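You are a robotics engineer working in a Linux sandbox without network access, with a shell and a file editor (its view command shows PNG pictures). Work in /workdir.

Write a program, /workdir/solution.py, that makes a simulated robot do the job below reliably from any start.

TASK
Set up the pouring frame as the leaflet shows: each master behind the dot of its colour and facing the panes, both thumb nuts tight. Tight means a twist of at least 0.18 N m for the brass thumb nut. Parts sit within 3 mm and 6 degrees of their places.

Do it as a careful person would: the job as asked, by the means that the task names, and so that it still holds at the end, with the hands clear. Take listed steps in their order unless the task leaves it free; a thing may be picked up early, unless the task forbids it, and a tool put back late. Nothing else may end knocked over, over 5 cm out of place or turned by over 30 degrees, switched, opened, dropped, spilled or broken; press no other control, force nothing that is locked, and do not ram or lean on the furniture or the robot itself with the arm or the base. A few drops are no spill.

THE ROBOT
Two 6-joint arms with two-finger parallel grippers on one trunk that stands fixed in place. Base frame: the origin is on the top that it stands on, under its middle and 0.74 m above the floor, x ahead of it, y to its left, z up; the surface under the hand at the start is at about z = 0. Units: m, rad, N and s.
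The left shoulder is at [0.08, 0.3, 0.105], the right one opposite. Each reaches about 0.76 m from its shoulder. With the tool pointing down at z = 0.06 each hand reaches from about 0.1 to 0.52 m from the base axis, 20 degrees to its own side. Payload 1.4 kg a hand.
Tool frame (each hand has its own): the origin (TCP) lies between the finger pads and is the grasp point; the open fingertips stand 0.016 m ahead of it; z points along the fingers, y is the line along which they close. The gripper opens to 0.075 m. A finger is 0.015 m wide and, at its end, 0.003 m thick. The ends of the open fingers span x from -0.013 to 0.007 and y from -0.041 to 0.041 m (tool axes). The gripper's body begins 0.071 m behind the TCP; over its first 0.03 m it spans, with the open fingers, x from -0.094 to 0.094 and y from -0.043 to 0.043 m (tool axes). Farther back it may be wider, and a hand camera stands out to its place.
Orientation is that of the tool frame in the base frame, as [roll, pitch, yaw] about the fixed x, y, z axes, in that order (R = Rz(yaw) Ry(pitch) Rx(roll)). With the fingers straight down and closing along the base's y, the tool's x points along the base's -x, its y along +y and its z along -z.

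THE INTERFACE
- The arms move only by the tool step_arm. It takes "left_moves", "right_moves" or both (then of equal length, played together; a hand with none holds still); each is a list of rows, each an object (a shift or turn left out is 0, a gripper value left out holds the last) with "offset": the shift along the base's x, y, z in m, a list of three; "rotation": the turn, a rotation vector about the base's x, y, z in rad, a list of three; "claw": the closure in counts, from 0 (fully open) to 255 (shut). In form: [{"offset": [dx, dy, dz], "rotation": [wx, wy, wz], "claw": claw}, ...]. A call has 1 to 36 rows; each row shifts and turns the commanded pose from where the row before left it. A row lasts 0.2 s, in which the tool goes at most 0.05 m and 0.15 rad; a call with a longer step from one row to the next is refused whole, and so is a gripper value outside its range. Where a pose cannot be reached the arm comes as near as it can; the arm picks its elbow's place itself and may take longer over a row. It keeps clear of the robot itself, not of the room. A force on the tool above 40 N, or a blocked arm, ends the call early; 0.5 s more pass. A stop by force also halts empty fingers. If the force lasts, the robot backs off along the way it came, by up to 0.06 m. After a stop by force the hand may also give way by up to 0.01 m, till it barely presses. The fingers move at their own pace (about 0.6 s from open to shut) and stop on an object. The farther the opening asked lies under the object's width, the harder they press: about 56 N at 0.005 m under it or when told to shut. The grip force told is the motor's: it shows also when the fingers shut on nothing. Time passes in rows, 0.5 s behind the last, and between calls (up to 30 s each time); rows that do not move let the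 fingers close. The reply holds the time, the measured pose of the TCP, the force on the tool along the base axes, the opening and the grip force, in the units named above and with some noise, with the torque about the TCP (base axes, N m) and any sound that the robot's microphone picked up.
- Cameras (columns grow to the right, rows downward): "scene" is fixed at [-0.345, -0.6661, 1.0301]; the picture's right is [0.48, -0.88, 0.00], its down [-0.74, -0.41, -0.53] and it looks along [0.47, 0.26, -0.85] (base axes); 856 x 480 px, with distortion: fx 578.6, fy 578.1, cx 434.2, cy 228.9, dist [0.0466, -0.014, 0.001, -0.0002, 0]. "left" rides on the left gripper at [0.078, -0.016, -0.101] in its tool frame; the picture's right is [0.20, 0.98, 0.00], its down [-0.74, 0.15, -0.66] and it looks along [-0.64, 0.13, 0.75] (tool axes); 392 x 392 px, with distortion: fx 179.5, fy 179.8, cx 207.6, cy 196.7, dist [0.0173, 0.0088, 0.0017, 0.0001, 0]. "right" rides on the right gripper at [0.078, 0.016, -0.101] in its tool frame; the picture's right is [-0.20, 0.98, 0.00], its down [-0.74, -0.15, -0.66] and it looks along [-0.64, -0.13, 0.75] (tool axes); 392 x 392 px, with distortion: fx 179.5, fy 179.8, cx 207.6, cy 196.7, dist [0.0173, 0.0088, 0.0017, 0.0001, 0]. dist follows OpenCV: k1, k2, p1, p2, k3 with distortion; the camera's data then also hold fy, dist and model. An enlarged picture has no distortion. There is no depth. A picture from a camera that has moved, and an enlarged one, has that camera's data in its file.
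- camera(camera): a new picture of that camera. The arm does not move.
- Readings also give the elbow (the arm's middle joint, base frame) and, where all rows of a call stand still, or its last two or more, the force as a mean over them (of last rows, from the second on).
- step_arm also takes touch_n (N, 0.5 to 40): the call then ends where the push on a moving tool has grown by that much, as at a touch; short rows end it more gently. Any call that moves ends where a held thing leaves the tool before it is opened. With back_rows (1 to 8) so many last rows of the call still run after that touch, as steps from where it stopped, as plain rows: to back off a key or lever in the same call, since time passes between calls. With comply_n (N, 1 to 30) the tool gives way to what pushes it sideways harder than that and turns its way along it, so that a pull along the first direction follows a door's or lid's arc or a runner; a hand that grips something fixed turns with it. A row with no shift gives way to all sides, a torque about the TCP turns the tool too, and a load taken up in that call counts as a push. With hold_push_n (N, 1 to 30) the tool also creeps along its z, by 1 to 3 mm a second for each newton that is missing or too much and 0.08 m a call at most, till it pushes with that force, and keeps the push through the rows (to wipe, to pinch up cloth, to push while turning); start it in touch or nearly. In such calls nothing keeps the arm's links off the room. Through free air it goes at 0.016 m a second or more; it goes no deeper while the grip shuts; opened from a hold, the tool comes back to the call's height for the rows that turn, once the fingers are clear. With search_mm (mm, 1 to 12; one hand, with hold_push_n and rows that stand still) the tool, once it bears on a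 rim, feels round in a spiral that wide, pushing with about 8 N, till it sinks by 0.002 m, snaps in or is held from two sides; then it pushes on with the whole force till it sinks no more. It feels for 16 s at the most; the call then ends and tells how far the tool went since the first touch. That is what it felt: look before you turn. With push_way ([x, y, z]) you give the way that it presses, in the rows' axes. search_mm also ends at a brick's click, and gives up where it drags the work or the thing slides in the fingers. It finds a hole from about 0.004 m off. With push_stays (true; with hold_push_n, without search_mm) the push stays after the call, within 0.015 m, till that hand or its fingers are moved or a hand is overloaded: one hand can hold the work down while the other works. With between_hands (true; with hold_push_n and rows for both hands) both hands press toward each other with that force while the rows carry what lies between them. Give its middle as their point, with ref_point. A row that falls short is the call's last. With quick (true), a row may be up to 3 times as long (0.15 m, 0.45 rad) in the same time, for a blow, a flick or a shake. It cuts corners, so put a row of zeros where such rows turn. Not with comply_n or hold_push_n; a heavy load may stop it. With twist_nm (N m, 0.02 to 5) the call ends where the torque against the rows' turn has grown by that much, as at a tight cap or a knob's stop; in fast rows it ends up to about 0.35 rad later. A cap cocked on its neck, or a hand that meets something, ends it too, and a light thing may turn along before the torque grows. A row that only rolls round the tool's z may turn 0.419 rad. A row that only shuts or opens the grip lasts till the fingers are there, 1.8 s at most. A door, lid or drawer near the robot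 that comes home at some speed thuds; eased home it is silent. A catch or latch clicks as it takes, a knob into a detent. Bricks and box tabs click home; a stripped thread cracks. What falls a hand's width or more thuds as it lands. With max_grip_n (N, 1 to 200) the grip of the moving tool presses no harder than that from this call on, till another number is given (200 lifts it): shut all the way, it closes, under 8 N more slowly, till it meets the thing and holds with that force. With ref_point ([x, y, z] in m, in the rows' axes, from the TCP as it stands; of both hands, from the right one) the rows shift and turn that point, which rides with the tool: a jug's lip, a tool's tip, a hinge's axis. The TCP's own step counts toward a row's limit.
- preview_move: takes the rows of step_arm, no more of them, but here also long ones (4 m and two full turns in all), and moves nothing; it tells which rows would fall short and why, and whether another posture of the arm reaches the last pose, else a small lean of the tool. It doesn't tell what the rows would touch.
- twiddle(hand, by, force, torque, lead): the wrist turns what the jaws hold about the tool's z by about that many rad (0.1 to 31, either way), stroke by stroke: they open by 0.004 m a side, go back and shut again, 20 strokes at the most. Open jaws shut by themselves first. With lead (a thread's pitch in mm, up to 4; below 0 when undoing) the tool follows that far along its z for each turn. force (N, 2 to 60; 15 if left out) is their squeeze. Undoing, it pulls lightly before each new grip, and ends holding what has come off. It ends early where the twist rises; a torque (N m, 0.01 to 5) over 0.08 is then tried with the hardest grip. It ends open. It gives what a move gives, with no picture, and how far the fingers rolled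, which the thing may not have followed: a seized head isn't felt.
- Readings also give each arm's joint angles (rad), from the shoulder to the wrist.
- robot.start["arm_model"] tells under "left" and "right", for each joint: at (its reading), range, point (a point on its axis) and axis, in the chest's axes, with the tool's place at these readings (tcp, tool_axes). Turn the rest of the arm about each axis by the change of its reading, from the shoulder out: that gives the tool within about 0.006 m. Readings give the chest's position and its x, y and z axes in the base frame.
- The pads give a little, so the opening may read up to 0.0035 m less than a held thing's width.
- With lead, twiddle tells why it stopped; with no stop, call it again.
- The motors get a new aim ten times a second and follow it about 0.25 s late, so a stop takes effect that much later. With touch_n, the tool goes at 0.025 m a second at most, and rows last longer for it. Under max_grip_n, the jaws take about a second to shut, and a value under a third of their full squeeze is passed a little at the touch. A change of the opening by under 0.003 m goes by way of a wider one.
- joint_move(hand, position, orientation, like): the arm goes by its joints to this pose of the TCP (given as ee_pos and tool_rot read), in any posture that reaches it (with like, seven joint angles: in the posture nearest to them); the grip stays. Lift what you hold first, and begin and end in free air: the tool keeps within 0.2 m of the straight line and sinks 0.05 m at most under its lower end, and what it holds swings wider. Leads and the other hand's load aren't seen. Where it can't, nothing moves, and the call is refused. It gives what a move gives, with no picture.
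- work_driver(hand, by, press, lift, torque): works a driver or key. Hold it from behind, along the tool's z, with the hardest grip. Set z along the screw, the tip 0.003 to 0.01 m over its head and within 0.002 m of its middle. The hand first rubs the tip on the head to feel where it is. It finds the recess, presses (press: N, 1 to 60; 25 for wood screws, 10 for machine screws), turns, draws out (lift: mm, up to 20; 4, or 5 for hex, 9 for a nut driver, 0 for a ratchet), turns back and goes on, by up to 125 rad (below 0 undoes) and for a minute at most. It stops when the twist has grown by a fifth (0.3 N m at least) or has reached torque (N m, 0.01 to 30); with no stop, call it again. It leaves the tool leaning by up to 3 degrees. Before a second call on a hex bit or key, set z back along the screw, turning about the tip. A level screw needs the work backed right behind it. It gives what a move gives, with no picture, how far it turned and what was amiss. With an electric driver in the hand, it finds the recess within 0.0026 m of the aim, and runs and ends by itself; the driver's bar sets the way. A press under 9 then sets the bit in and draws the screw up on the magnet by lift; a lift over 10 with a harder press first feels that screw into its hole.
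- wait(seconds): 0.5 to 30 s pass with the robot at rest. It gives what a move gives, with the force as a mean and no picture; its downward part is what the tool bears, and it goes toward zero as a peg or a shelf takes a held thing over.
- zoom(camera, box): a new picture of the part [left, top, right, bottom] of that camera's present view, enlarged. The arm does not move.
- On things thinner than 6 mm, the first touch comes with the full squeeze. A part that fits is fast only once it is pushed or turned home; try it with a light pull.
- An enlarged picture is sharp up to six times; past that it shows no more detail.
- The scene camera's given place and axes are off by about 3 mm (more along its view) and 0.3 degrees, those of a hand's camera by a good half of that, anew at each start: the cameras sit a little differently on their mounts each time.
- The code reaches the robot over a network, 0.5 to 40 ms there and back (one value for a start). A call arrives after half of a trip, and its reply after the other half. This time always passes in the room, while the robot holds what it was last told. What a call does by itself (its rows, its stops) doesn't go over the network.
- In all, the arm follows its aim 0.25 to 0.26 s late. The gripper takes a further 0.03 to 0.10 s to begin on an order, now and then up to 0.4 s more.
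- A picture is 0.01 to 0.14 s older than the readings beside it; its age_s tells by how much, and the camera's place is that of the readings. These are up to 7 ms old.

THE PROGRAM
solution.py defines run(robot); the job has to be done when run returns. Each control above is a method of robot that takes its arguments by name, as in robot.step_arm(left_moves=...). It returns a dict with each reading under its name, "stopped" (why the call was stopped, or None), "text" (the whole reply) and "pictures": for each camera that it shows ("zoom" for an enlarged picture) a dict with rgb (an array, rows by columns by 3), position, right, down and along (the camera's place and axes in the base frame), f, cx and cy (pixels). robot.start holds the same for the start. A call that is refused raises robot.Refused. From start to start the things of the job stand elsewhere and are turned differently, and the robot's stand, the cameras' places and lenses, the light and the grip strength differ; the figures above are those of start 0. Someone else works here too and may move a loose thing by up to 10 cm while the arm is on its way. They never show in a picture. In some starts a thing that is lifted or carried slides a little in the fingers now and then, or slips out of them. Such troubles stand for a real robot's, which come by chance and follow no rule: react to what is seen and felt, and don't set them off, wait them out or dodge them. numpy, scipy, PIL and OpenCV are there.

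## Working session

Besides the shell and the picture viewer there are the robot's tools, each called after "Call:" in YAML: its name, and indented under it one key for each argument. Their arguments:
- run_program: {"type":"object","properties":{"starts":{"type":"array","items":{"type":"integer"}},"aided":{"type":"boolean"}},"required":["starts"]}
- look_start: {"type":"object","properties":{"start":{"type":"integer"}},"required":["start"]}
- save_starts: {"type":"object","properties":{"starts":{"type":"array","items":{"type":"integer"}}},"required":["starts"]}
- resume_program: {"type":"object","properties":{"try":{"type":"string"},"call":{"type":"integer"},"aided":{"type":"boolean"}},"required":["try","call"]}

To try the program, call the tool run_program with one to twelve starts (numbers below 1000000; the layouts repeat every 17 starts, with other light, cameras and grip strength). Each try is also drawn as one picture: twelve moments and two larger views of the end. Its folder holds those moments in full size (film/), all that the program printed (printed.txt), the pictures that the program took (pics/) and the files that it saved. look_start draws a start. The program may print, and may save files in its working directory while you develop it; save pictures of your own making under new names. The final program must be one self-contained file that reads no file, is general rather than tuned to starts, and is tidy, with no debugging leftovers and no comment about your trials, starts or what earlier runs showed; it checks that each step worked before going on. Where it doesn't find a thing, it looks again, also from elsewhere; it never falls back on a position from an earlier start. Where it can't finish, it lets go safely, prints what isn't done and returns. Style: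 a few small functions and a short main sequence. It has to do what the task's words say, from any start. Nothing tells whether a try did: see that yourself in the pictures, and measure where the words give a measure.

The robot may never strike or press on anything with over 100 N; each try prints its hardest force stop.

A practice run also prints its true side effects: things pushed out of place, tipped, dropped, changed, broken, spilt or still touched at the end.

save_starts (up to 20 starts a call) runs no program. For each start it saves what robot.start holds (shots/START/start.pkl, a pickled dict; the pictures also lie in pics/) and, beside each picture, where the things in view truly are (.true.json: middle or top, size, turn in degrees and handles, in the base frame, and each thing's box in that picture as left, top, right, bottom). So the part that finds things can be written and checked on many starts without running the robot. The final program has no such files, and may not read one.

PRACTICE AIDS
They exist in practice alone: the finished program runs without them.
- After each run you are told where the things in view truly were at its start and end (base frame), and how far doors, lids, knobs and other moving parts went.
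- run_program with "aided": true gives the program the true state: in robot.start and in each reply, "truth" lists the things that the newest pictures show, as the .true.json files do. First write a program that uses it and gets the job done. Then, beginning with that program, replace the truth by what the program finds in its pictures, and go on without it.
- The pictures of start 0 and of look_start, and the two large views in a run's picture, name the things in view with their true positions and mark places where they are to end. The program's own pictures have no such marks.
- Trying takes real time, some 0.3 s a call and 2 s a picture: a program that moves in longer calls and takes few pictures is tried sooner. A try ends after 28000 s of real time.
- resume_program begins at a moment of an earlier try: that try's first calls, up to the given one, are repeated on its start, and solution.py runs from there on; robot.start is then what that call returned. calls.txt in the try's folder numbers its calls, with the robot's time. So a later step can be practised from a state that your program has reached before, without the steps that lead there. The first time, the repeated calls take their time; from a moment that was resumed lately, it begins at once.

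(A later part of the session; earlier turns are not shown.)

```bash
cd /workdir; ls; wc -l dev/[a-k]_*.py; cat dev/a_geom.py dev/b_vision.py
```

```text
__pycache__
dev
pics
runs
shots
solution.py
start0
  190 dev/a_geom.py
  133 dev/b_vision.py
  122 dev/c_shapes.py
   94 dev/d_kin.py
  131 dev/e_arm.py
  215 dev/f_sight.py
  166 dev/g_plan.py
  212 dev/h_hands.py
  379 dev/i_find.py
  181 dev/k_main.py
 1823 total
"""Sets up the pouring frame: formers, masters, dividers, panes, top plate and thumb nuts."""
import collections
import copy
import itertools

import cv2
import numpy as np
from numpy.linalg import inv, norm
from scipy.optimize import least_squares, linear_sum_assignment
from scipy.spatial import ConvexHull
from scipy.spatial.transform import Rotation

MM = 0.001
DEG = np.pi / 180
UP = np.array([0.0, 0.0, 1.0])


class Trouble(Exception):
    """A step did not work; the text says why."""


# ---------------------------------------------------------------- poses

def unit(v):
    return np.asarray(v, float) / norm(v)


def turn(vector):
    return cv2.Rodrigues(np.asarray(vector, float))[0]


def turn_vector(matrix):
    return Rotation.from_matrix(matrix).as_rotvec()


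def pose(rot=np.eye(3), pos=(0, 0, 0)):
    T = np.tile(np.eye(4), np.broadcast_shapes(np.shape(rot)[:-2], np.shape(pos)[:-1]) + (1, 1))
    T[..., :3, :3], T[..., :3, 3] = rot, pos
    return T


def shift(x=0.0, y=0.0, z=0.0):
    return pose(pos=np.stack(np.broadcast_arrays(x, y, z), -1))


def flat(x, y, yaw=0.0, z=0.0):
    return pose(turn(UP * yaw), (x, y, z))


def yaw_of(T):
    return np.arctan2(T[1, 0] - T[0, 1], T[0, 0] + T[1, 1])


def level(T, z=0.0):
    """The same place and heading, upright at that height."""
    return flat(T[0, 3], T[1, 3], yaw_of(T), z)


def tilt_of(T):
    return np.arccos(np.clip(T[2, 2], -1, 1))


def swung(T, centre, axis, degrees):
    """T turned by each of these angles about an axis through the centre."""
    return [pose(turn(np.asarray(axis) * a * DEG), centre) @ shift(*-np.asarray(centre)) @ T for a in degrees]


def act(T, points):
    return np.asarray(points) @ np.swapaxes(T[..., :3, :3], -1, -2) + (T[:, None, :3, 3] if T.ndim > 2 else T[:3, 3])


def nudge(T, x):
    """T turned by x[:3] and shifted by x[3:], in its own axes."""
    return T @ pose(turn(x[:3]), x[3:])


def offset(A, B):
    """The nudge that takes A to B."""
    D = inv(A) @ B
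    return np.concatenate([turn_vector(D[..., :3, :3]), D[..., :3, 3]], -1)


def adjoint(T):
    """Maps a nudge of (A @ T) to the same nudge of A."""
    R = T[:3, :3]
    return np.block([[R, np.zeros((3, 3))], [np.cross(T[:3, 3], R.T).T, R]])


def spread(degrees, millimetres):
    """Covariance of a nudge."""
    return np.diag(np.r_[np.ones(3) * degrees * DEG, np.ones(3) * millimetres * MM] ** 2)


# ---------------------------------------------------------------- shapes (built from mm)

def box(xs, ys, zs):
    return np.array(list(itertools.product(xs, ys, zs))) * MM


def outline(corners, z):
    return np.c_[np.array(corners, float), np.full(len(corners), z)] * MM


def ring(radius, z, x=0, y=0, n=24):
    a = np.arange(n) * 2 * np.pi / n
    return outline(np.c_[x + radius * np.cos(a), y + radius * np.sin(a)], z)


def rect(hx, hy, z, x=0, y=0):
    return outline([(x - hx, y - hy), (x + hx, y - hy), (x + hx, y + hy), (x - hx, y + hy)], z)


def lathe(profile, x=0, y=0, n=24):
    return np.vstack([ring(r, z, x, y, n) for r, z in profile])


def face(points, x):
    """Points (y, z) on an upright face."""
    return np.c_[np.broadcast_to(x, len(points)), points] * MM


def disc(radius, z):
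    return ring(radius, 0, 0, z)[:, :2] / MM


def slab(points, x):
    return np.vstack([face(points, x), face(points, -x)])


class Block:
    """A convex solid."""

    def __init__(self, points):
        hull = ConvexHull(points)
        eq = hull.equations
        self.points, self.planes = points, np.unique(eq.round(7), axis=0)
        self.edges = np.array([np.r_[points[np.delete(face, k)].ravel(), eq[i], eq[j]]
                               for i, face in enumerate(hull.simplices) for k, j in enumerate(hull.neighbors[i])
                               if j > i and eq[i, :3] @ eq[j, :3] < 0.99999])

    def seen_edges(self, eye):
        """Its outline and the sharp edges that face the eye."""
        E = self.edges
        a, b = E[:, 6:9] @ eye + E[:, 9] > 0, E[:, 10:13] @ eye + E[:, 13] > 0
        return E[(a != b) | (a & b & ((E[:, 6:9] * E[:, 10:13]).sum(1) < 0.5)), :6]

    def hides(self, points, eye, grow):
        a = points @ self.planes[:, :3].T + self.planes[:, 3] - grow
        b = self.planes[:, :3] @ eye + self.planes[:, 3] - grow
        t = a / np.where(np.abs(a - b) < 1e-12, 1e-12, a - b)
        return np.where(a > 0, np.where(b > 0, 2, t), 0).max(1) < np.where((b > 0) & (a <= 0), t, 1).min(1)

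    def skin(self, step):
        """Points about step apart all over its surface."""
        cloud = []
        for a, b, c in self.points[ConvexHull(self.points).simplices]:
            n = int(max(norm(b - a), norm(c - a)) / step * 1.5) + 1
            u, v = np.mgrid[:n + 1, :n + 1].reshape(2, -1, 1) / n
            cloud.append((a + u * (b - a) + v * (c - a))[(u + v)[:, 0] <= 1.0001])
        cloud = np.vstack([self.points] + cloud)
        return cloud[np.unique(np.round(cloud / step), axis=0, return_index=True)[1]]


class Shape:
    """What a thing looks like: outlined solids (clear ones hide nothing), closed loops, open lines, and covers that only hide."""

    def __init__(self, solids=(), loops=(), lines=(), covers=(), clear=False):
        self.solids, covers = [Block(s) for s in solids], [Block(c) for c in covers]
        self.blocks, self.hiders = (self.solids, covers) if clear else (self.solids + covers,) * 2
        self.lines = np.vstack([np.zeros((0, 6))] + [np.c_[p, np.roll(p, -1, 0)] for p in loops]
                               + [np.c_[p[:-1], p[1:]] for p in lines])
        self.points = np.vstack([self.lines[:, :3]] + [b.points for b in self.blocks])
        self.length = np.ptp(self.points, axis=0).max()
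        self.skin = np.vstack([b.skin(max(4 * MM, self.length / 16)) for b in self.blocks] or [self.points])
        self.middle = self.skin.mean(0)
        self.boxes = [box(*zip(b.points.min(0) / MM, b.points.max(0) / MM)) for b in self.blocks]

    def joined(self, parts):
        """One shape of this and of the parts that stand in it."""
        whole = copy.copy(self)
        for part in parts:
            blocks = [Block(act(part.anchor, solid.points)) for solid in part.shape.solids]
            whole.solids, whole.hiders = whole.solids + blocks, whole.hiders + blocks * bool(part.shape.hiders)
            whole.points = np.vstack([whole.points, act(part.anchor, part.shape.points)])
        return whole

    def resting(self, x, y, floor, tilt, roll=0):
        """Its pose when it lies on the floor, so much tilted and rolled, with its middle over x, y."""
        T = pose(turn([0, tilt * DEG, 0]) @ turn(UP * roll * DEG)) @ shift(*-self.middle)
        return shift(x, y, floor - act(T, self.points)[:, 2].min()) @ T


# ---------------------------------------------------------------- pictures

class View:
    """An undistorted picture. Poses named C are in its camera's axes."""

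    def __init__(self, picture):
        self.rgb, self.f = picture["rgb"], picture["f"]
        self.centre = np.array([picture["cx"], picture["cy"]])
        u, _, v = np.linalg.svd(np.column_stack([picture["right"], picture["down"], picture["along"]]))
        self.T = pose(u @ v, picture["position"])
        self.tone = cv2.GaussianBlur(np.sqrt(self.rgb.astype(np.float32) / 255 + 0.02), (0, 0), 0.8)
        self.screens = []

    def pixels(self, points):
        return self.centre + self.f * points[..., :2] / np.maximum(points[..., 2:], 1e-3)

    def rays(self, uv):
        return np.concatenate([(uv - self.centre) / self.f, np.ones_like(uv[..., :1])], -1)

    def inside(self, uv):
        return ((uv > 3) & (uv < np.array(self.rgb.shape[1::-1]) - 4)).all(-1)

    def overlaps(self, points):
        uv = self.pixels(points)
        return (uv.max(0) > 0).all() and (uv.min(0) < self.rgb.shape[1::-1]).all()

    def read(self, image, uv):
        uv = uv.astype(np.float32)
        return cv2.remap(image, uv[..., 0], uv[..., 1], cv2.INTER_LINEAR, borderMode=cv2.BORDER_REPLICATE)

    def samples(self, shape, C, step=5):
        """Points along the visible edges of a shape: (points, their pixels, the edges' normals there)."""
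        eye = inv(C)[:3, 3]
        E = np.vstack([shape.lines] + [s.seen_edges(eye) for s in shape.solids])
        a, b = act(C, E[:, :3]), act(C, E[:, 3:])
        length = np.minimum(norm(self.pixels(a) - self.pixels(b), axis=1), 2000)
        ends = np.r_[0, np.cumsum(length)]
        t = np.arange(step / 2, ends[-1], step)
        k = np.searchsorted(ends, t, "right") - 1
        along = E[k, 3:] - E[k, :3]
        points = E[k, :3] + ((t - ends[k]) / length[k])[:, None] * along
        keep = self.inside(self.pixels(act(C, points))) & (act(C, points)[:, 2] > 0.02)
        points, along = points[keep], along[keep]
        for other, D, grow in [(shape, C, -0.4 * MM)] + self.screens:
            for block in other.hiders:
                keep = ~block.hides(act(inv(D) @ C, points), inv(D)[:3, 3], grow)
                points, along = points[keep], along[keep]
        uv = self.pixels(act(C, points))
        d = self.pixels(act(C, points + 1e-3 * along)) - uv
        return points, uv, d[:, ::-1] * [1, -1] / (norm(d, axis=1)[:, None] + 1e-12)

    def nearest_edges(self, uv, normals, reach):
        """How far along each normal the likeliest edge lies, and how strong it is."""
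        t = np.arange(-reach - 1, reach + 1.01, 0.5)
        line = uv[:, None] + t[None, :, None] * normals[:, None]
        beside = (normals[:, ::-1] * [1, -1])[:, None]
        profile = sum(self.read(self.tone, line + k * beside) for k in (-1, 0, 1)) / 3
        slope, t = norm(profile[:, 2:] - profile[:, :-2], axis=2), t[2:-2]
        before, here, after = slope[:, :-2], slope[:, 1:-1], slope[:, 2:]
        merit = np.where((here >= after) & (here > before), np.sqrt(here) * np.exp(-0.5 * (t / (0.6 * reach)) ** 2), 0)
        k = np.arange(len(uv)), merit.argmax(1)
        bend = np.minimum(before[k] - 2 * here[k] + after[k], -1e-9)
        found = merit[k] > 0
        return np.where(found, t[k[1]] + 0.25 * (before[k] - after[k]) / bend, 0), here[k] * found


def pixel_rates(view, C, points, directions):
    """How fast each point's pixel moves in its direction as C is nudged."""
    Q = act(C, points)
    g = np.c_[directions, -(directions * Q[:, :2]).sum(1) / Q[:, 2]] * (view.f / Q[:, 2:]) @ C[:3, :3]
    return np.c_[np.cross(points, g), g]


def slide_into_place(view, shape, starts, reach, doubt):
    """Slides each start pose over the picture by up to reach (m); gives the best start and its likeliest slid pose."""
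    reach = reach * view.f / norm(act(starts[0], shape.middle))
    k = max(1.0, reach / 25)
    small = cv2.resize(view.tone, None, fx=1 / k, fy=1 / k, interpolation=cv2.INTER_AREA)
    gx, gy, r = cv2.Sobel(small, -1, 1, 0) / 8, cv2.Sobel(small, -1, 0, 1) / 8, int(reach / k) + 1
    maps = []
    for a in np.arange(8) * np.pi / 8:
        across = norm(gx * np.cos(a) + gy * np.sin(a), axis=2)
        lengthwise = norm(gy * np.cos(a) - gx * np.sin(a), axis=2)
        maps.append(np.pad(cv2.GaussianBlur(np.tanh((across - lengthwise) / 0.02).astype(np.float32), (0, 0), 1), r + 2))
    start, best, most = starts[0], starts[0], -1.0
    for C in starts:
        points, uv, normals = view.samples(shape, C, 3 * k)
        if len(points) < 8:
            continue
        score = np.zeros((2 * r + 1, 2 * r + 1), np.float32)
        sectors = np.round(np.arctan2(normals[:, 1], normals[:, 0]) * 8 / np.pi).astype(int) % 8
        for (x, y), sector in zip(((uv + 0.5) / k).astype(int) + 2, sectors):
            score += maps[sector][y:y + 2 * r + 1, x:x + 2 * r + 1]
        if score.max() / np.sqrt(len(uv)) > most:
            most = score.max() / np.sqrt(len(uv))
            y, x = np.unravel_index(score.argmax(), score.shape)
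            start, best, middle = C, C, points.mean(0)
            goal = view.pixels(act(C, middle)) + k * np.array([x - r, y - r])
            for _ in range(3):
                J = pixel_rates(view, best, np.array([middle, middle]), np.eye(2))
                best = nudge(best, doubt @ J.T @ np.linalg.solve(J @ doubt @ J.T, goal - view.pixels(act(best, middle))))
    return start, best


def fit_edges(views, shape, C, expected, doubt, reaches=(8, 6, 4, 3, 2.5, 2)):
    """Refines C on the edges, given an expected pose and its covariance: (C, information, share of edges met).

    In that share, the edges across a long thing count as much as those along it."""
    prior = inv(doubt)
    for reach in reaches:
        matches = []
        for view in views:
            points, uv, normals = view.samples(shape, C)
            if len(points):
                along, strength = view.nearest_edges(uv, normals, reach)
                matches.append((view, points, uv + along[:, None] * normals, normals, np.clip(strength / 0.03, 0, 1)))
        if sum(len(m[1]) for m in matches) < 12:
            return C, np.zeros((6, 6)), 0.0
        for _ in range(3):
            info, pull, met = np.zeros((6, 6)), -prior @ offset(expected, C), []
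            for view, points, found, normals, trust in matches:
                miss = ((found - view.pixels(act(C, points))) * normals).sum(1)
                J = pixel_rates(view, C, points, normals)
                weight = 0.5 * trust * (trust > 0.25) / (1 + (miss / (0.25 * reach)) ** 2)
                info += J.T @ (J * weight[:, None])
                pull += J.T @ (weight * miss)
                met.append((trust > 0.25) & (np.abs(miss) < 1.0))
            C = nudge(C, np.linalg.solve(info + prior, pull))
    normals = np.vstack([m[3] for m in matches])
    shares = (normals @ np.linalg.eigh(normals.T @ normals)[1]) ** 2 + 0.02
    return C, info, (np.concatenate(met) @ shares / shares.sum(0)).mean()
```

```bash
cd /workdir; cat dev/c_shapes.py dev/d_kin.py
```

```text
CELLS, WALLS, GROOVES, STUDS = (75, 25, -25, -75), (50, 0, -50), (14.4, -14.4), (109, -109)
DOTS, DECK, PILLAR_TOP, PLATE_TOP, THREAD_TOP, STUD_TOP = -31, 16, 86, 96, 101.5, 112
MASTER_HOLES, DIVIDER_SLOTS, PANE_SLOTS = (66, 22, -22, -66), (-55, 0, 55), (-20.8, 20.8)


def frame_shape():
    loops = [ring(7, DECK, DOTS, y) for y in CELLS] + [ring(5.35, DECK, 0, y) for y in CELLS]
    loops += [rect(13.4, 4.4, DECK, 0, y) for y in WALLS]
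    half = [(21.7, 118.9), (21.7, 97.2), (18.2, 97.2), (18.2, 105.4), (10.6, 105.4), (10.6, 97.2)]
    lines, covers = [], []
    for s in (1, -1):
        loops += [outline([(x, s * y) for x, y in half + [(-x, y) for x, y in half[::-1]]], 85.8),
                  ring(2, STUD_TOP, 0, s * 109, 12)]
        lines += [box([x], [s * y], (18, 85)) for x in (-21.8, 21.8) for y in (97.1, 119)]
        covers += [box((-21.7, 21.7), (s * 97.2, s * 118.9), (DECK, 85.8)), lathe([(3, 86), (3, 111.5)], 0, s * 109, 8)]
    return Shape([box((-41.7, 41.7), (-127.8, 127.8), (0, 15.7))], loops, lines, covers)


def master_shapes():
    stem = lathe([(1.5, 0), (2, 0.6), (2, 18)], n=8)
    band = [np.vstack([slab(disc(11.1, 28.7), 4.4), slab(disc(11.55, 28.7), 2.4)]), stem]
    rim, bore = disc(11.8, 28.7), disc(8.9, 28.7)
    thick, inner = (np.interp(p[:, 1], (17.4, 28.7, 40), (2.3, 2.1, 5)) for p in (rim, bore))
    signet = [np.vstack([slab(rim, thick), box((-4.2, 4.2), (-5.2, 5.2), [41.2])]), stem]
    stone = [slab(disc(11.1, 28.7), 2), lathe([(2.8, 39.3), (5.15, 45.5), (3.8, 47)], n=8), stem]
    a = np.linspace(-1.4, 2.3, 12)
    lobes = [np.r_[np.c_[6.4 + 6.5 * np.sin(a), 32.3 + 6.5 * np.cos(a)], [(1.1, 18)]] * (s, 1) for s in (1, -1)]
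    return {"gold": Shape(band, [face(disc(9.8, 28.7), x) for x in (-4.4, 4.4)]),
            "silver": Shape(signet, [face(bore, inner), face(bore, -inner)]),
            "copper": Shape(stone, [face(disc(9.75, 28.7), x) for x in (-2, 2)]),
            "teal": Shape([stem], lines=[face(lobe, x) for lobe in lobes for x in (-2.95, 2.95)],
                          covers=[slab(np.r_[lobe, [(0, 18)]], 2.95) for lobe in lobes])}


FRAME, MASTERS = frame_shape(), master_shapes()
FORMER = Shape([lathe([(3.3, 0), (4, 0.7), (4, 7)]), lathe([(7.95, 6.9), (7.95, 15.9), (4.85, 22)])], [ring(3.53, 22)])
NUT = Shape([lathe([(8, 0), (8, 6)]), lathe([(12.9, 5.9), (12.9, 14.9), (12.15, 16)])], [ring(3.3, 16), ring(12.15, 16)])
DIVIDER = Shape([box((-2.75, 2.75), (-11.8, 11.8), (0.2, 79.8))])
PANE = Shape([box((-1.8, 1.8), (-102.8, 102.8), (0.2, 69.8))], clear=True)
PLATE = Shape([box((-21.7, 21.7), (-118.7, 118.7), (0.2, 9.75))],
              [rect(10, 17, 10, 0, y) for y in CELLS] + [ring(3.45, 10, 0, y) for y in STUDS], clear=True,
              covers=[box(xs, ys, (0.2, 9.75)) for xs, ys in [((s * 10, s * 21.7), (-92, 92)) for s in (1, -1)]
                      + [((-21.7, 21.7), ys) for ys in ((-118.7, -92), (-58, -42), (-8, 8), (42, 58), (92, 118.7))]])
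MASTER_BOARD = Shape([box((-45.9, 45.9), (-90, 90), (0, 13.9))],
                     [ring(r, 14, x, y) for y in MASTER_HOLES for x, r in ((-24.2, 4.6), (24.2, 3.2))])
DIVIDER_BOARD = Shape([box((-84.9, 84.9), (-27.85, 27.85), (0, 14.9))])
PANE_BOARD = Shape([box((-36.85, 36.85), (-110.9, 110.9), (0, 14.9))])
BOARDS = {"master board": MASTER_BOARD, "divider board": DIVIDER_BOARD, "pane board": PANE_BOARD}

FINGER = Shape(covers=[np.vstack([box((x, 6.2), (0, t), [z]) for x, t, z in rows]) for rows in (
    [(-5.5, 2.6, 15.5), (-29.3, 7.4, -12.1), (-38.4, 11.8, -22.6)],
    [(-38.4, 11.8, -22.6), (-64, 20, -41), (-93, 25, -51), (-93, 28, -62)])])
FINGER_EDGE = np.array([(6.15, 52.71, -30.84), (6.19, 44.89, -12.12), (6.24, 40.06, 14.46), (6.24, 37.5, 14.46),
                        (-6.44, 37.5, 14.18), (-38.41, 38.88, -22.59)]) * MM
OPEN_FINGERS = Shape(lines=[FINGER_EDGE, FINGER_EDGE * [1, -1, 1]])


# ---------------------------------------------------------------- how each kind of part is handled

PINCH = shift(z=11 * MM)
FLATWISE, STEEP = (0, 0, 90), (60, 75, 90, 105, 120)


def grips(width, floor, closing="y", lean=30, places=(0,), cost=0.0):
    """Ways to hold a part across its width, the fingertips down to floor: (tool pose on the part, width, cost)."""
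    ways = []
    for a, along in itertools.product(np.arange(-lean, lean + 1, 7.5) * DEG, places):
        spot = shift(along * MM, 0, (floor + 4.5 * np.cos(a) + 6 * abs(np.sin(a))) * MM)
        tool = flat(0, 0, np.pi / 2 if closing == "x" else 0) @ spot @ pose(turn([0, np.pi + a, 0])) @ inv(PINCH)
        ways.append((tool, width * MM, cost + a ** 2 + (along / 50) ** 2))
    return ways


def all_round(width, waist, closing=(0, 0, 0), angles=np.arange(0, 181, 7.5), cost=0.0):
    """Ways to hold a fallen part across its waist, at these angles to its axis; where it lies low, with the pads' end
    or corner. The fingers close along its y, turned by the closing angles."""
    centre = pose(turn(np.array(closing) * DEG), UP * waist * MM)
    spots = [(0, 0), (0, 1.5), (0, 3)] + [(s * x, z) for s in (1, -1) for x, z in ((2, 1.5), (3.5, 2.5), (4.5, 3.3))]
    return [(centre @ pose(turn([0, np.pi + a * DEG, 0]) @ turn(UP * flip)) @ inv(PINCH @ shift(x * MM, 0, z * MM)),
             width * MM, cost + abs(x) + 2 * z) for a in angles for flip in (0, np.pi) for x, z in spots]


def master(name, ways, width, waist, thickness, rest):
    """A master that has fallen is held across its ring, either way, or is moved by its stem."""
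    rescues = all_round(width, waist) + all_round(thickness, waist, FLATWISE) + all_round(4, 7, angles=STEEP)
    rescues += [way for a in (50, -50) for way in all_round(23, waist, (a, 0, 0), STEEP)] * (name != "teal")
    return Kind(MASTERS[name], 9, 2, ways, (rest,), rescues)


class Kind:
    """sink: how far it goes into its place; turns: in how many ways it can be turned there; rests: the tilts at which
    it can lie on the table; rescues: its grips when it has fallen over."""

    def __init__(self, shape, sink, turns, ways, rests=(), rescues=()):
        self.shape, self.sink, self.grips, self.rests, self.rescues = shape, sink * MM, ways, rests, rescues or ways
        self.turns = np.array([flat(0, 0, 2 * np.pi * k / turns) for k in range(turns)])
        self.round, small = turns > 2, shape.points.max() < 0.05
        # A round part can be taken a little askew, as it comes straight between the pads; a former drops into its hole so.
        sways = swung(np.eye(4), act(ways[0][0], PINCH[:3, 3]), (1, 0, 0), (0, -15, 15) if self.round else (0,))
        leans = swung(np.eye(4), UP * 1.5 * MM, (0, 1, 0), (0, -7.5, 7.5, -15, 15) if shape is FORMER else (0,))
        self.approaches, self.drops = (np.vstack([self.turns @ T for T in tilts]) for tilts in (sways, leans))
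        self.play = (spread((1.5, 1.5, 5), 0.7) if self.round else spread((3, 3, 5), 0.5) if small
                     else spread((0.7, 1.5, 0.4), (0.5, 1, 0.5)))
        self.slack = spread((0.7, 0.15, 0.5), (0.2, 0.4, 0.2)) if shape is PANE else spread((0.7, 2, 0.5), (1.5, 0.4, 1.5))


KINDS = {
    "former": Kind(FORMER, 7, 24, grips(16, 8.5, lean=45), (0, 90, 117, 180),
                   all_round(16, 12) + all_round(16, 15, cost=4) + all_round(22, 11, (90, 0, 0), STEEP)),
    "gold": master("gold", grips(9, 27, "x", 45) + grips(23, 23, cost=1), 23, 28.7, 9, 90),
    "silver": master("silver", grips(11, 28, "x", 45) + grips(23, 23, cost=1), 23, 28.7, 8, 87),
    "copper": master("copper", grips(10, 35, "x", 45, cost=1) + grips(22, 23), 22, 28.7, 6, 86),
    "teal": master("teal", grips(6, 25, "x", 45) + grips(26, 27, cost=1), 26, 32.3, 6, 90),
    "divider": Kind(DIVIDER, 10, 2, grips(6, 62, "x", 45) + grips(24, 64, lean=45, cost=8), (0, 90),
                    all_round(24, 70) + all_round(6, 70, FLATWISE) + all_round(24, 40, angles=STEEP) + all_round(24, 10, angles=STEEP)),
    "pane": Kind(PANE, 70, 2, grips(4, 57, "x", 45, (-75, -68, -32, -25, -18, 18, 25, 32, 68, 75))),
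    "plate": Kind(PLATE, 26, 2, grips(44, 1.8, "x", places=(-25, 0, 25)), (0,)),
    "nut": Kind(NUT, 10.5, 24, grips(26, 4), (0, 50, 90, 104, 180), all_round(26, 11)),
}
COUNTS = {"former": 4, "divider": 3, "pane": 2, "nut": 2}


# ---------------------------------------------------------------- the arm's geometry, from its own base

BASES = {"left": np.array([0.06, 0.3, 0.0]), "right": np.array([0.06, -0.3, 0.0])}
UPPER_ARM, FOREARM, CRANK, WRIST, SHOULDER_OUT, SHOULDER_UP = 0.264, 0.2522, 0.2405, 0.074, 0.02, 0.105
PALM_TO_TCP = np.array([0.044, 0.0, 0.1661])
LOWEST = np.array([-2.583, -1.536, CRANK + 0.25, -1.536, -1.535, -2.059])
HIGHEST = np.array([2.583, 2.059, 3.054, 1.536, 1.535, 2.059])
MASSES = np.array([1.3, 1.0, 0.45, 0.35, 0.7])


def forward(q):
    """For joint angles (..., 6): the tool's pose, the places of four joints from the shoulder on, and their axes."""
    a = np.moveaxis(np.asarray(q, float), -1, 0)[..., None]
    out = np.concatenate([np.cos(a[0]), np.sin(a[0]), 0 * a[0]], -1)
    across = np.cross(UP, out)
    upper, fore, last = (np.sin(b) * out + np.cos(b) * UP for b in (a[1], a[1] + a[2] - CRANK, a[1] + a[2] + a[3]))
    places = np.cumsum([SHOULDER_OUT * out + SHOULDER_UP * UP, UPPER_ARM * upper, FOREARM * fore, WRIST * last], 0)
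    normal = np.cross(across, last)
    z = np.cos(a[4]) * last - np.sin(a[4]) * across
    x = np.cos(a[5]) * normal + np.sin(a[5]) * np.cross(z, normal)
    R = np.stack([x, np.cross(z, x), z], -1)
    return pose(R, places[3] + R @ PALM_TO_TCP), places, (across, across, across, normal)


def inverse(T):
    """Joint angles for tool poses; a pose out of reach gives a straight elbow."""
    R = T[..., :3, :3]
    palm = T[..., :3, 3] - R @ PALM_TO_TCP
    yaw = np.arctan2(palm[..., 1], palm[..., 0])
    c, s = np.cos(yaw)[..., None], np.sin(yaw)[..., None]
    out, across, up = c * R[..., 0, :] + s * R[..., 1, :], c * R[..., 1, :] - s * R[..., 0, :], R[..., 2, :]
    pitch = np.arctan2(out[..., 2], up[..., 2]) % (2 * np.pi)
    normal = np.cos(pitch)[..., None] * out - np.sin(pitch)[..., None] * up
    r = np.hypot(palm[..., 0], palm[..., 1]) - WRIST * np.sin(pitch) - SHOULDER_OUT
    h = palm[..., 2] - WRIST * np.cos(pitch) - SHOULDER_UP
    bend = np.arccos(np.clip((r * r + h * h - UPPER_ARM ** 2 - FOREARM ** 2) / (2 * UPPER_ARM * FOREARM), -1, 1))
    lift = np.arctan2(r, h) - np.arctan2(FOREARM * np.sin(bend), UPPER_ARM + FOREARM * np.cos(bend))
    return np.stack([yaw, lift, bend + CRANK, pitch - lift - bend - CRANK, -np.arcsin(np.clip(across[..., 2], -1, 1)),
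                     np.arctan2(-normal[..., 1], normal[..., 0])], -1)


def leeway(q):
    """How far the joints are from their nearest limit."""
    return np.minimum(q - LOWEST, HIGHEST - q).min(-1)


def gravity_torques(q):
    T, places, axes = forward(q)
    centres = [*(places[:-1] + places[1:]) / 2, places[3], T[..., :3, 3] + T[..., :3, :3] @ (-0.039, 0, -0.096)]
    levers = [sum(m * (c - place) for m, c in zip(MASSES[k:], centres[k:])) for k, place in enumerate(places)]
    return np.stack([9.81 * (np.cross(UP, lever) * axis).sum(-1) for lever, axis in zip(levers, axes)], -1)


class Calibration:
    """Where the tool truly is at given readings: joint offsets, flex under gravity, and a tilt and shift of the base."""

    USUAL = np.r_[np.zeros(6), np.array([0.05, 0.05, 0.3, 0.8, 0, -0.5]) * DEG, np.zeros(9)]
    SIZES = np.r_[np.array([3, 1, 1.5, 3, 2, 2, 0.03, 0.1, 0.2, 0.4, 0.3, 0.5]) * DEG, np.array([20, 20, 8]) * MM,
                  np.full(3, 0.2 * DEG), np.full(3, 0.5 * MM)]

    def __init__(self, base):
        self.base, self.sightings = base, []
        self.adopt(np.zeros(len(self.SIZES)))

    def adopt(self, x):
        self.x, e = x, self.USUAL + x * self.SIZES
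        self.offsets, self.flex = e[:6], e[6:10]
        self.stand, self.hand = pose(turn([*e[10:12], 0]), self.base + e[12:15]), nudge(np.eye(4), e[15:])

    def bend(self, q):
        return self.offsets + (self.flex * gravity_torques(q)) @ np.eye(6)[1:5]

    def tool(self, q):
        return self.stand @ forward(q + self.bend(q))[0] @ self.hand

    def joints(self, T):
        q = inverse(inv(self.stand) @ T @ inv(self.hand))
        return q - self.bend(q - self.bend(q))

    def learn(self, q, T, doubt):
        """Takes in that the tool was seen at T, with that covariance, while the joints read q."""
        self.sightings.append((q, T, np.linalg.cholesky(inv(doubt + spread(0.15, 0.7))).T))
        self.refit()

    def refit(self):
        qs, Ts, weights = (np.array(column) for column in zip(*self.sightings))

        def misses(x):
            self.adopt(x)
            return np.r_[(weights @ offset(Ts, self.tool(qs))[..., None]).ravel(), x]

        self.adopt(least_squares(misses, self.x, loss="soft_l1", f_scale=2, max_nfev=8).x)
```

```bash
cd /workdir; cat dev/e_arm.py dev/f_sight.py
```

```text
# ---------------------------------------------------------------- cameras and arms

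MOUNTS = {"left": pose(turn([-0.59938, -0.48795, 1.30454]), (0.07772, -0.016, -0.10148)),
          "right": pose(turn([-0.51501, -0.63291, 1.69051]), (0.07733, 0.01608, -0.1011))}
FULLY_OPEN = 0.075


class Camera:
    """The fixed camera."""

    doubt = spread(0.3, 3)

    def __init__(self, robot, name):
        self.robot, self.name, self.wide = robot, name, View(robot.start["pictures"][name])

    @property
    def pose(self):
        return self.wide.T

    @property
    def eye(self):
        return self.pose

    def screens(self):
        return []

    def view(self, points=None, margin=0.0):
        """A new picture, enlarged round the points (base frame); None where they are out of sight."""
        size = np.array(self.wide.rgb.shape[1::-1])
        low, high = np.zeros(2), size
        if points is not None:
            points = act(inv(self.eye), points)
            uv, scale = self.wide.pixels(points), self.wide.f / np.median(norm(points, axis=1))
            low, high = np.maximum(uv.min(0) - margin * scale, 0), np.minimum(uv.max(0) + margin * scale, size)
            if (high - low).min() < 4:
                return None
            half = np.minimum(np.maximum(high - low, size * max(1 / 6, scale * MM / 4)), size) / 2
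            middle = np.clip((low + high) / 2, half, size - half)
            low, high = middle - half, middle + half
        reply = self.robot.zoom(camera=self.name, box=[int(round(v)) for v in (*low, *high)])
        return View(reply["pictures"]["zoom"])


class Arm(Camera):
    """One arm with its hand camera. Its pose is the tool's true pose, as far as that is known."""

    known = sure = True

    def __init__(self, robot, name):
        super().__init__(robot, name)
        self.truth, self.mount, self.load, self.mishaps = Calibration(BASES[name]), MOUNTS[name], None, []
        self.note(robot.start)
        self.aim, self.fell_short = self.read, False

    @property
    def pose(self):
        return self.truth.tool(self.q)

    @property
    def eye(self):
        return self.pose @ self.mount

    @property
    def doubt(self):
        count = len(self.truth.sightings)
        return spread(4, 15) if count == 0 else spread(1.5, 8) if count < 4 else spread(0.4, 3)

    def screens(self):
        return [(FINGER, self.pose @ np.diag([1, s, 1, 1]) @ shift(y=self.width / 2)) for s in (1, -1)]

    def note(self, reply):
        turned = Rotation.from_euler("xyz", reply[self.name + "_tool_rot"]).as_matrix()
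        self.read = pose(turned, reply[self.name + "_ee_pos"] - BASES[self.name])
        self.q, self.width, self.reply = inverse(self.read), reply[self.name + "_gripper_width"], reply

    def send(self, rows, **options):
        """Plays the rows; False where a call ended early."""
        for k in range(0, len(rows), 36):
            try:
                self.note(self.robot.step_arm(**{self.name + "_moves": rows[k:k + 36]}, **options))
            except self.robot.Refused as refusal:
                self.aim = self.read
                raise Trouble("a move was refused (%s)" % refusal)
            self.fell_short = any("out of reach" in key for key in self.reply)
            if self.reply["stopped"] or self.fell_short:
                self.aim = self.read
                break
        if self.load and (self.width < 1.5 * MM or "left the tool" in (self.reply["stopped"] or "")):
            part, self.load = self.load, None
            part.lose()
            raise Trouble("the %s slipped out of the fingers" % part.name)
        return not (self.reply["stopped"] or self.fell_short)

    def follow(self, path, pace=0.04, trust=1.0, **options):
        """Goes through the joint angles, in straight lines; trust is the share of the last miss to make up for."""
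        poses = [nudge(self.aim, trust * offset(self.aim, self.read)), *forward(np.atleast_2d(path))[0]]
        steps = offset(np.array(poses[:-1]), np.array(poses[1:]))
        lengths = np.maximum(norm(steps[:, :3], axis=1) / (2.6 * pace), norm(steps[:, 3:], axis=1) / pace) + 1e-6
        ends = np.r_[0, np.cumsum(lengths)]
        t = np.linspace(0, 1, int(ends[-1] * 1.25) + 2)
        marks = np.interp(t - 0.25 * np.sin(2 * np.pi * t) / (2 * np.pi), ends / ends[-1], np.arange(len(ends)))
        legs = np.minimum(marks.astype(int), len(steps) - 1)
        stops = [nudge(poses[k], (m - k) * steps[k]) for m, k in zip(marks, legs)]
        self.aim = stops[-1]
        return self.send([{"offset": (B - A)[:3, 3].tolist(), "rotation": turn_vector(B[:3, :3] @ A[:3, :3].T).tolist()}
                          for A, B in zip(stops, stops[1:])], **options)

    def glide(self, T, pace=0.02, trust=0.6, **options):
        return self.follow(self.truth.joints(T), pace, trust, **options)

    def settle(self, T, tolerance=1 * MM):
        """Goes straight to T and corrects until the tool is there; a posture that is not reached is shunned for a while."""
        first = 0.6 if norm(offset(self.aim, self.read)[3:]) < 3 * MM else 1.0
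        for trust in (first, 0.7, 0.6, 0.5, 0.5, 0.4, 0.4, 0.4, 0.3, 0.3):
            self.glide(T, trust=trust)
            miss = offset(T, self.pose)
            if norm(miss[3:]) < tolerance and norm(miss[:3]) < tolerance * 8:
                break
        arrived = norm(miss[3:]) < tolerance + 2 * MM
        self.mishaps += [self.truth.joints(T)] * (not arrived)
        return arrived

    def set_jaws(self, width):
        self.send([{"claw": int(round(255 * np.clip(1 - width / FULLY_OPEN, 0, 1)))}])

    def shut_on(self, width):
        """Shuts the fingers; tells whether they hold something of that width."""
        self.set_jaws(0)
        return max(width - 5 * MM, 1.5 * MM) < self.width < width + 3 * MM


# ---------------------------------------------------------------- looking

SURE, LIKELY, SEEN = 0.8, 0.68, 0.55


class Thing:
    """Its seat is its last measured pose on its holder (a thing, an arm, or None for the table), its anchor the
    seat that it should have, met how well it matched when it was found, and near where it was lost from view."""

    def __init__(self, name, shape):
        self.name, self.shape, self.met = name, shape, 0.0
        self.holder = self.seat = self.anchor = self.near = None

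    @property
    def known(self):
        return self.seat is not None and (self.holder is None or self.holder.known)

    @property
    def sure(self):
        return self.holder.sure if self.holder else self.met >= SURE

    @property
    def fallen(self):
        return self.holder is None and bool(tilt_of(self.seat) > 20 * DEG)

    @property
    def ground(self):
        return np.eye(4) if self.holder is None else self.holder.pose

    @property
    def pose(self):
        return self.ground @ self.seat

    def put(self, seat, holder=None):
        self.holder, self.seat, self.anchor = holder, seat, seat

    def seen_at(self, T):
        self.seat = inv(self.ground) @ T

    def mistrust(self):
        self.near, self.met = act(self.pose, self.shape.middle) * (1, 1, 0), 0.0

    def lose(self):
        self.mistrust()
        self.put(None)


class Part(Thing):
    """home: its place on a board, if it has one; haunts: the places into which it may have slid when it is lost;
    rescued: whether it lay on its side when it was last picked."""

    def __init__(self, name):
        super().__init__(name, KINDS[name].shape)
        self.kind, self.home, self.haunts, self.slack = KINDS[name], None, [], None
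        self.rescued = self.tight = False

    @property
    def approaches(self):
        return self.kind.turns if self.fallen else self.kind.approaches

    @property
    def grips(self):
        return self.kind.rescues if self.fallen else self.kind.grips

    def turns_for(self, place):
        askew = self.rescued if isinstance(self.holder, Arm) else self.fallen
        return self.kind.drops if askew and place.holder else self.kind.turns

    def stands_true(self):
        """Whether it was seen upright and right down in its place, and facing the right way."""
        miss = offset(self.anchor, self.seat)
        return norm(miss[:2]) < 4.5 * DEG and (self.kind.round or abs(miss[2]) < 4 * DEG) and miss[5] < 1.7 * MM

    def lodge(self, seat, board):
        self.home = Place(board, seat, 11 * MM)
        self.put(seat, board)


class Place(Thing):
    """A seat for a part; sink is how far the part goes in there."""

    def __init__(self, holder, seat, sink):
        super().__init__("place", None)
        self.put(seat, holder)
        self.sink = sink


def seen_from(A, B, doubt):
    """A covariance of the pose A as one of the pose B, where both are one body."""
    J = adjoint(inv(B) @ A)
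    return J @ doubt @ J.T


def lying_doubt(shape, T, degrees, millimetres):
    """Covariance of a pose on the table, from the doubts in roll, tilt and heading and in the place of its middle."""
    degrees = (0.7, 0.7, degrees) if tilt_of(T) < 20 * DEG else (1, 1.5 * degrees, 2 * degrees)
    return seen_from(pose(turn(UP * yaw_of(T)), act(T, shape.middle)), T, spread(degrees, (millimetres, millimetres, 1.2)))


def loose_doubt(shape, degrees, millimetres):
    """Covariance of a pose that may be off in any way."""
    return seen_from(shift(*shape.middle), np.eye(4), spread(degrees, millimetres))


def match(camera, shape, guesses, doubt, reach=0.0, screens=(), views=None):
    """Fits a shape near the best of the guessed poses in a new picture: (pose, information, share of its edges met)."""
    eye = camera.eye
    views = [v for v in views or [camera.view(act(guesses[0], shape.points), reach + 4 * MM)] if v]
    if not views:
        return guesses[0], np.zeros((6, 6)), 0.0
    for view in views:
        view.screens = [(s, inv(eye) @ T, 1 * MM) for s, T in camera.screens() + list(screens)
                        if view.overlaps(act(inv(eye) @ T, s.points))]
    starts = [inv(eye) @ guess for guess in guesses]
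    trials = [slide_into_place(views[0], shape, starts, reach, doubt)] if reach else zip(starts, starts)
    fits = [fit_edges(views, shape, C, expected, doubt) for expected, C in trials]
    if reach and 0.4 < fits[0][2] < 0.9:
        C = slide_into_place(views[0], shape, [fits[0][0]], 0.7 * reach, doubt)[1]
        fits.append(fit_edges(views, shape, C, trials[0][0], doubt))
    C, info, met = max(fits, key=lambda fit: fit[2])
    return eye @ C, info, met


def find_mount(arm, views):
    """Finds how the camera sits on the hand from the outline of the open fingers."""
    C, doubt = inv(MOUNTS[arm.name]), seen_from(MOUNTS[arm.name], np.eye(4), spread(0.15, 1.7))
    slid = slide_into_place(views[0], OPEN_FINGERS, [C], 5 * MM, doubt)[1]
    C, _, met = fit_edges(views, OPEN_FINGERS, slid, C, doubt)
    if met > 0.5:
        arm.mount = inv(C)


def is_sighted(room, arm, thing, again=False):
    """Measures the frame or a board from this hand. As they lie flat and stay put, that also teaches the arm its errors."""
    astray = spread((0, 0, 0.15), (1, 1, 0)) if thing is room.frame else spread((0, 0, 1.5), (7, 7, 0))
    guess, doubt = thing.anchor, seen_from(arm.pose, thing.anchor, arm.doubt) + astray
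    if again:
        guess, doubt = thing.pose, seen_from(arm.pose, thing.pose, spread(0.25, 1.2))
    sizes = np.sqrt(np.diag(doubt))
    swings = np.array((0,) if sizes[2] < DEG else (0, -0.75, 0.75, -1.5, 1.5)) * sizes[2] / DEG
    T, info, met = match(arm, thing.shape.joined(room.riders(thing)), swung(guess, guess[:3, 3], UP, swings),
                         doubt, 2.5 * sizes[3:].max(), room.screens(thing))
    if met > SEEN:
        C = inv(arm.eye) @ T
        tool = thing.anchor @ inv(C) @ inv(arm.mount)
        arm.truth.learn(arm.q, tool, seen_from(thing.anchor, tool, inv(info + inv(spread(20, 100))) + astray))
        thing.seen_at(arm.eye @ C)
    if met > SURE and thing is not room.frame:
        thing.anchor, thing.met = level(thing.pose), met
    return met > SEEN


def sight(room, arm, thing):
    if not is_sighted(room, arm, thing):
        thing.mistrust()
        raise Trouble("the %s is not where it was seen" % thing.name)


def is_seen(room, arm, part, reach):
    """Measures a part where it should be; False where it is not seen there."""
    if part.holder and not is_sighted(room, arm, part.holder):
        return False
    guess, doubt = part.ground @ part.anchor, part.kind.play
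    if part.holder:
        reach = 4 * MM * (part.name in MASTERS)
    else:
        doubt = lying_doubt(part.shape, guess, 3, reach / MM)
    T, _, met = match(arm, part.shape, [guess, part.pose] if part.rescued else [guess], doubt, reach, room.screens(part))
    if met < (SURE if part.fallen and part.kind.round else SEEN):
        return False
    part.seen_at(T)
    if part.holder is None:
        part.anchor = T if part.fallen else level(T, guess[2, 3])
    return True


def locate(room, arm, part, again):
    """Measures a part that is to be picked. On a board, the board tells its place and the grip tells if it is there."""
    if part.holder:
        if not (again and is_sighted(room, arm, part.holder, again)):
            sight(room, arm, part.holder)
        part.seat = part.anchor
    elif not is_seen(room, arm, part, (5 if again or part.fallen else 20) * MM):
        part.lose()
        raise Trouble("the %s is not where it was seen" % part.name)


def locate_load(room, arm):
    """Measures how the part sits between the fingers; where it fits poorly, searches for how it has slid."""
    part = arm.load
    guess, pinch, screens = arm.pose @ part.anchor, arm.pose @ PINCH, room.screens(part)
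    views = [arm.view(act(guess, part.shape.points), 8 * MM)]
    T, _, met = match(arm, part.shape, [guess], seen_from(pinch, guess, part.slack), 0, screens, views)
    if 0 < met < 0.75 and part.shape is not PANE:
        doubt = seen_from(pinch, guess, spread((0.7, 6, 0.5), (5, 0.4, 5)) + part.slack)
        swings = swung(guess, pinch[:3, 3], pinch[:3, 1], (0, -4, 4, -8, 8, -13, 13))
        slid, _, better = match(arm, part.shape, swings, doubt, 10 * MM, screens, views)
        if better > max(met + 0.12, SURE):
            T, met, part.anchor = slid, better, inv(arm.pose) @ slid
    if met > 0.45:
        part.seen_at(T)


def in_plane(pinch, A, B):
    """The slide between the pads that comes nearest to taking a part from the pose A to the pose B."""
    return nudge(PINCH, offset(pinch, B @ inv(A) @ pinch) * (0, 1, 0, 1, 0, 1)) @ inv(PINCH)


def height_error(room, arm, part):
    """How far a part on the frame is seen above where it should be."""
    guess = part.ground @ part.anchor
    T, _, met = match(arm, part.shape, [guess], spread(1, (0.5, 0.5, 3)), 6 * MM, room.screens(part))
    return (T - guess)[2, 3] if met > 0.5 else np.inf
```

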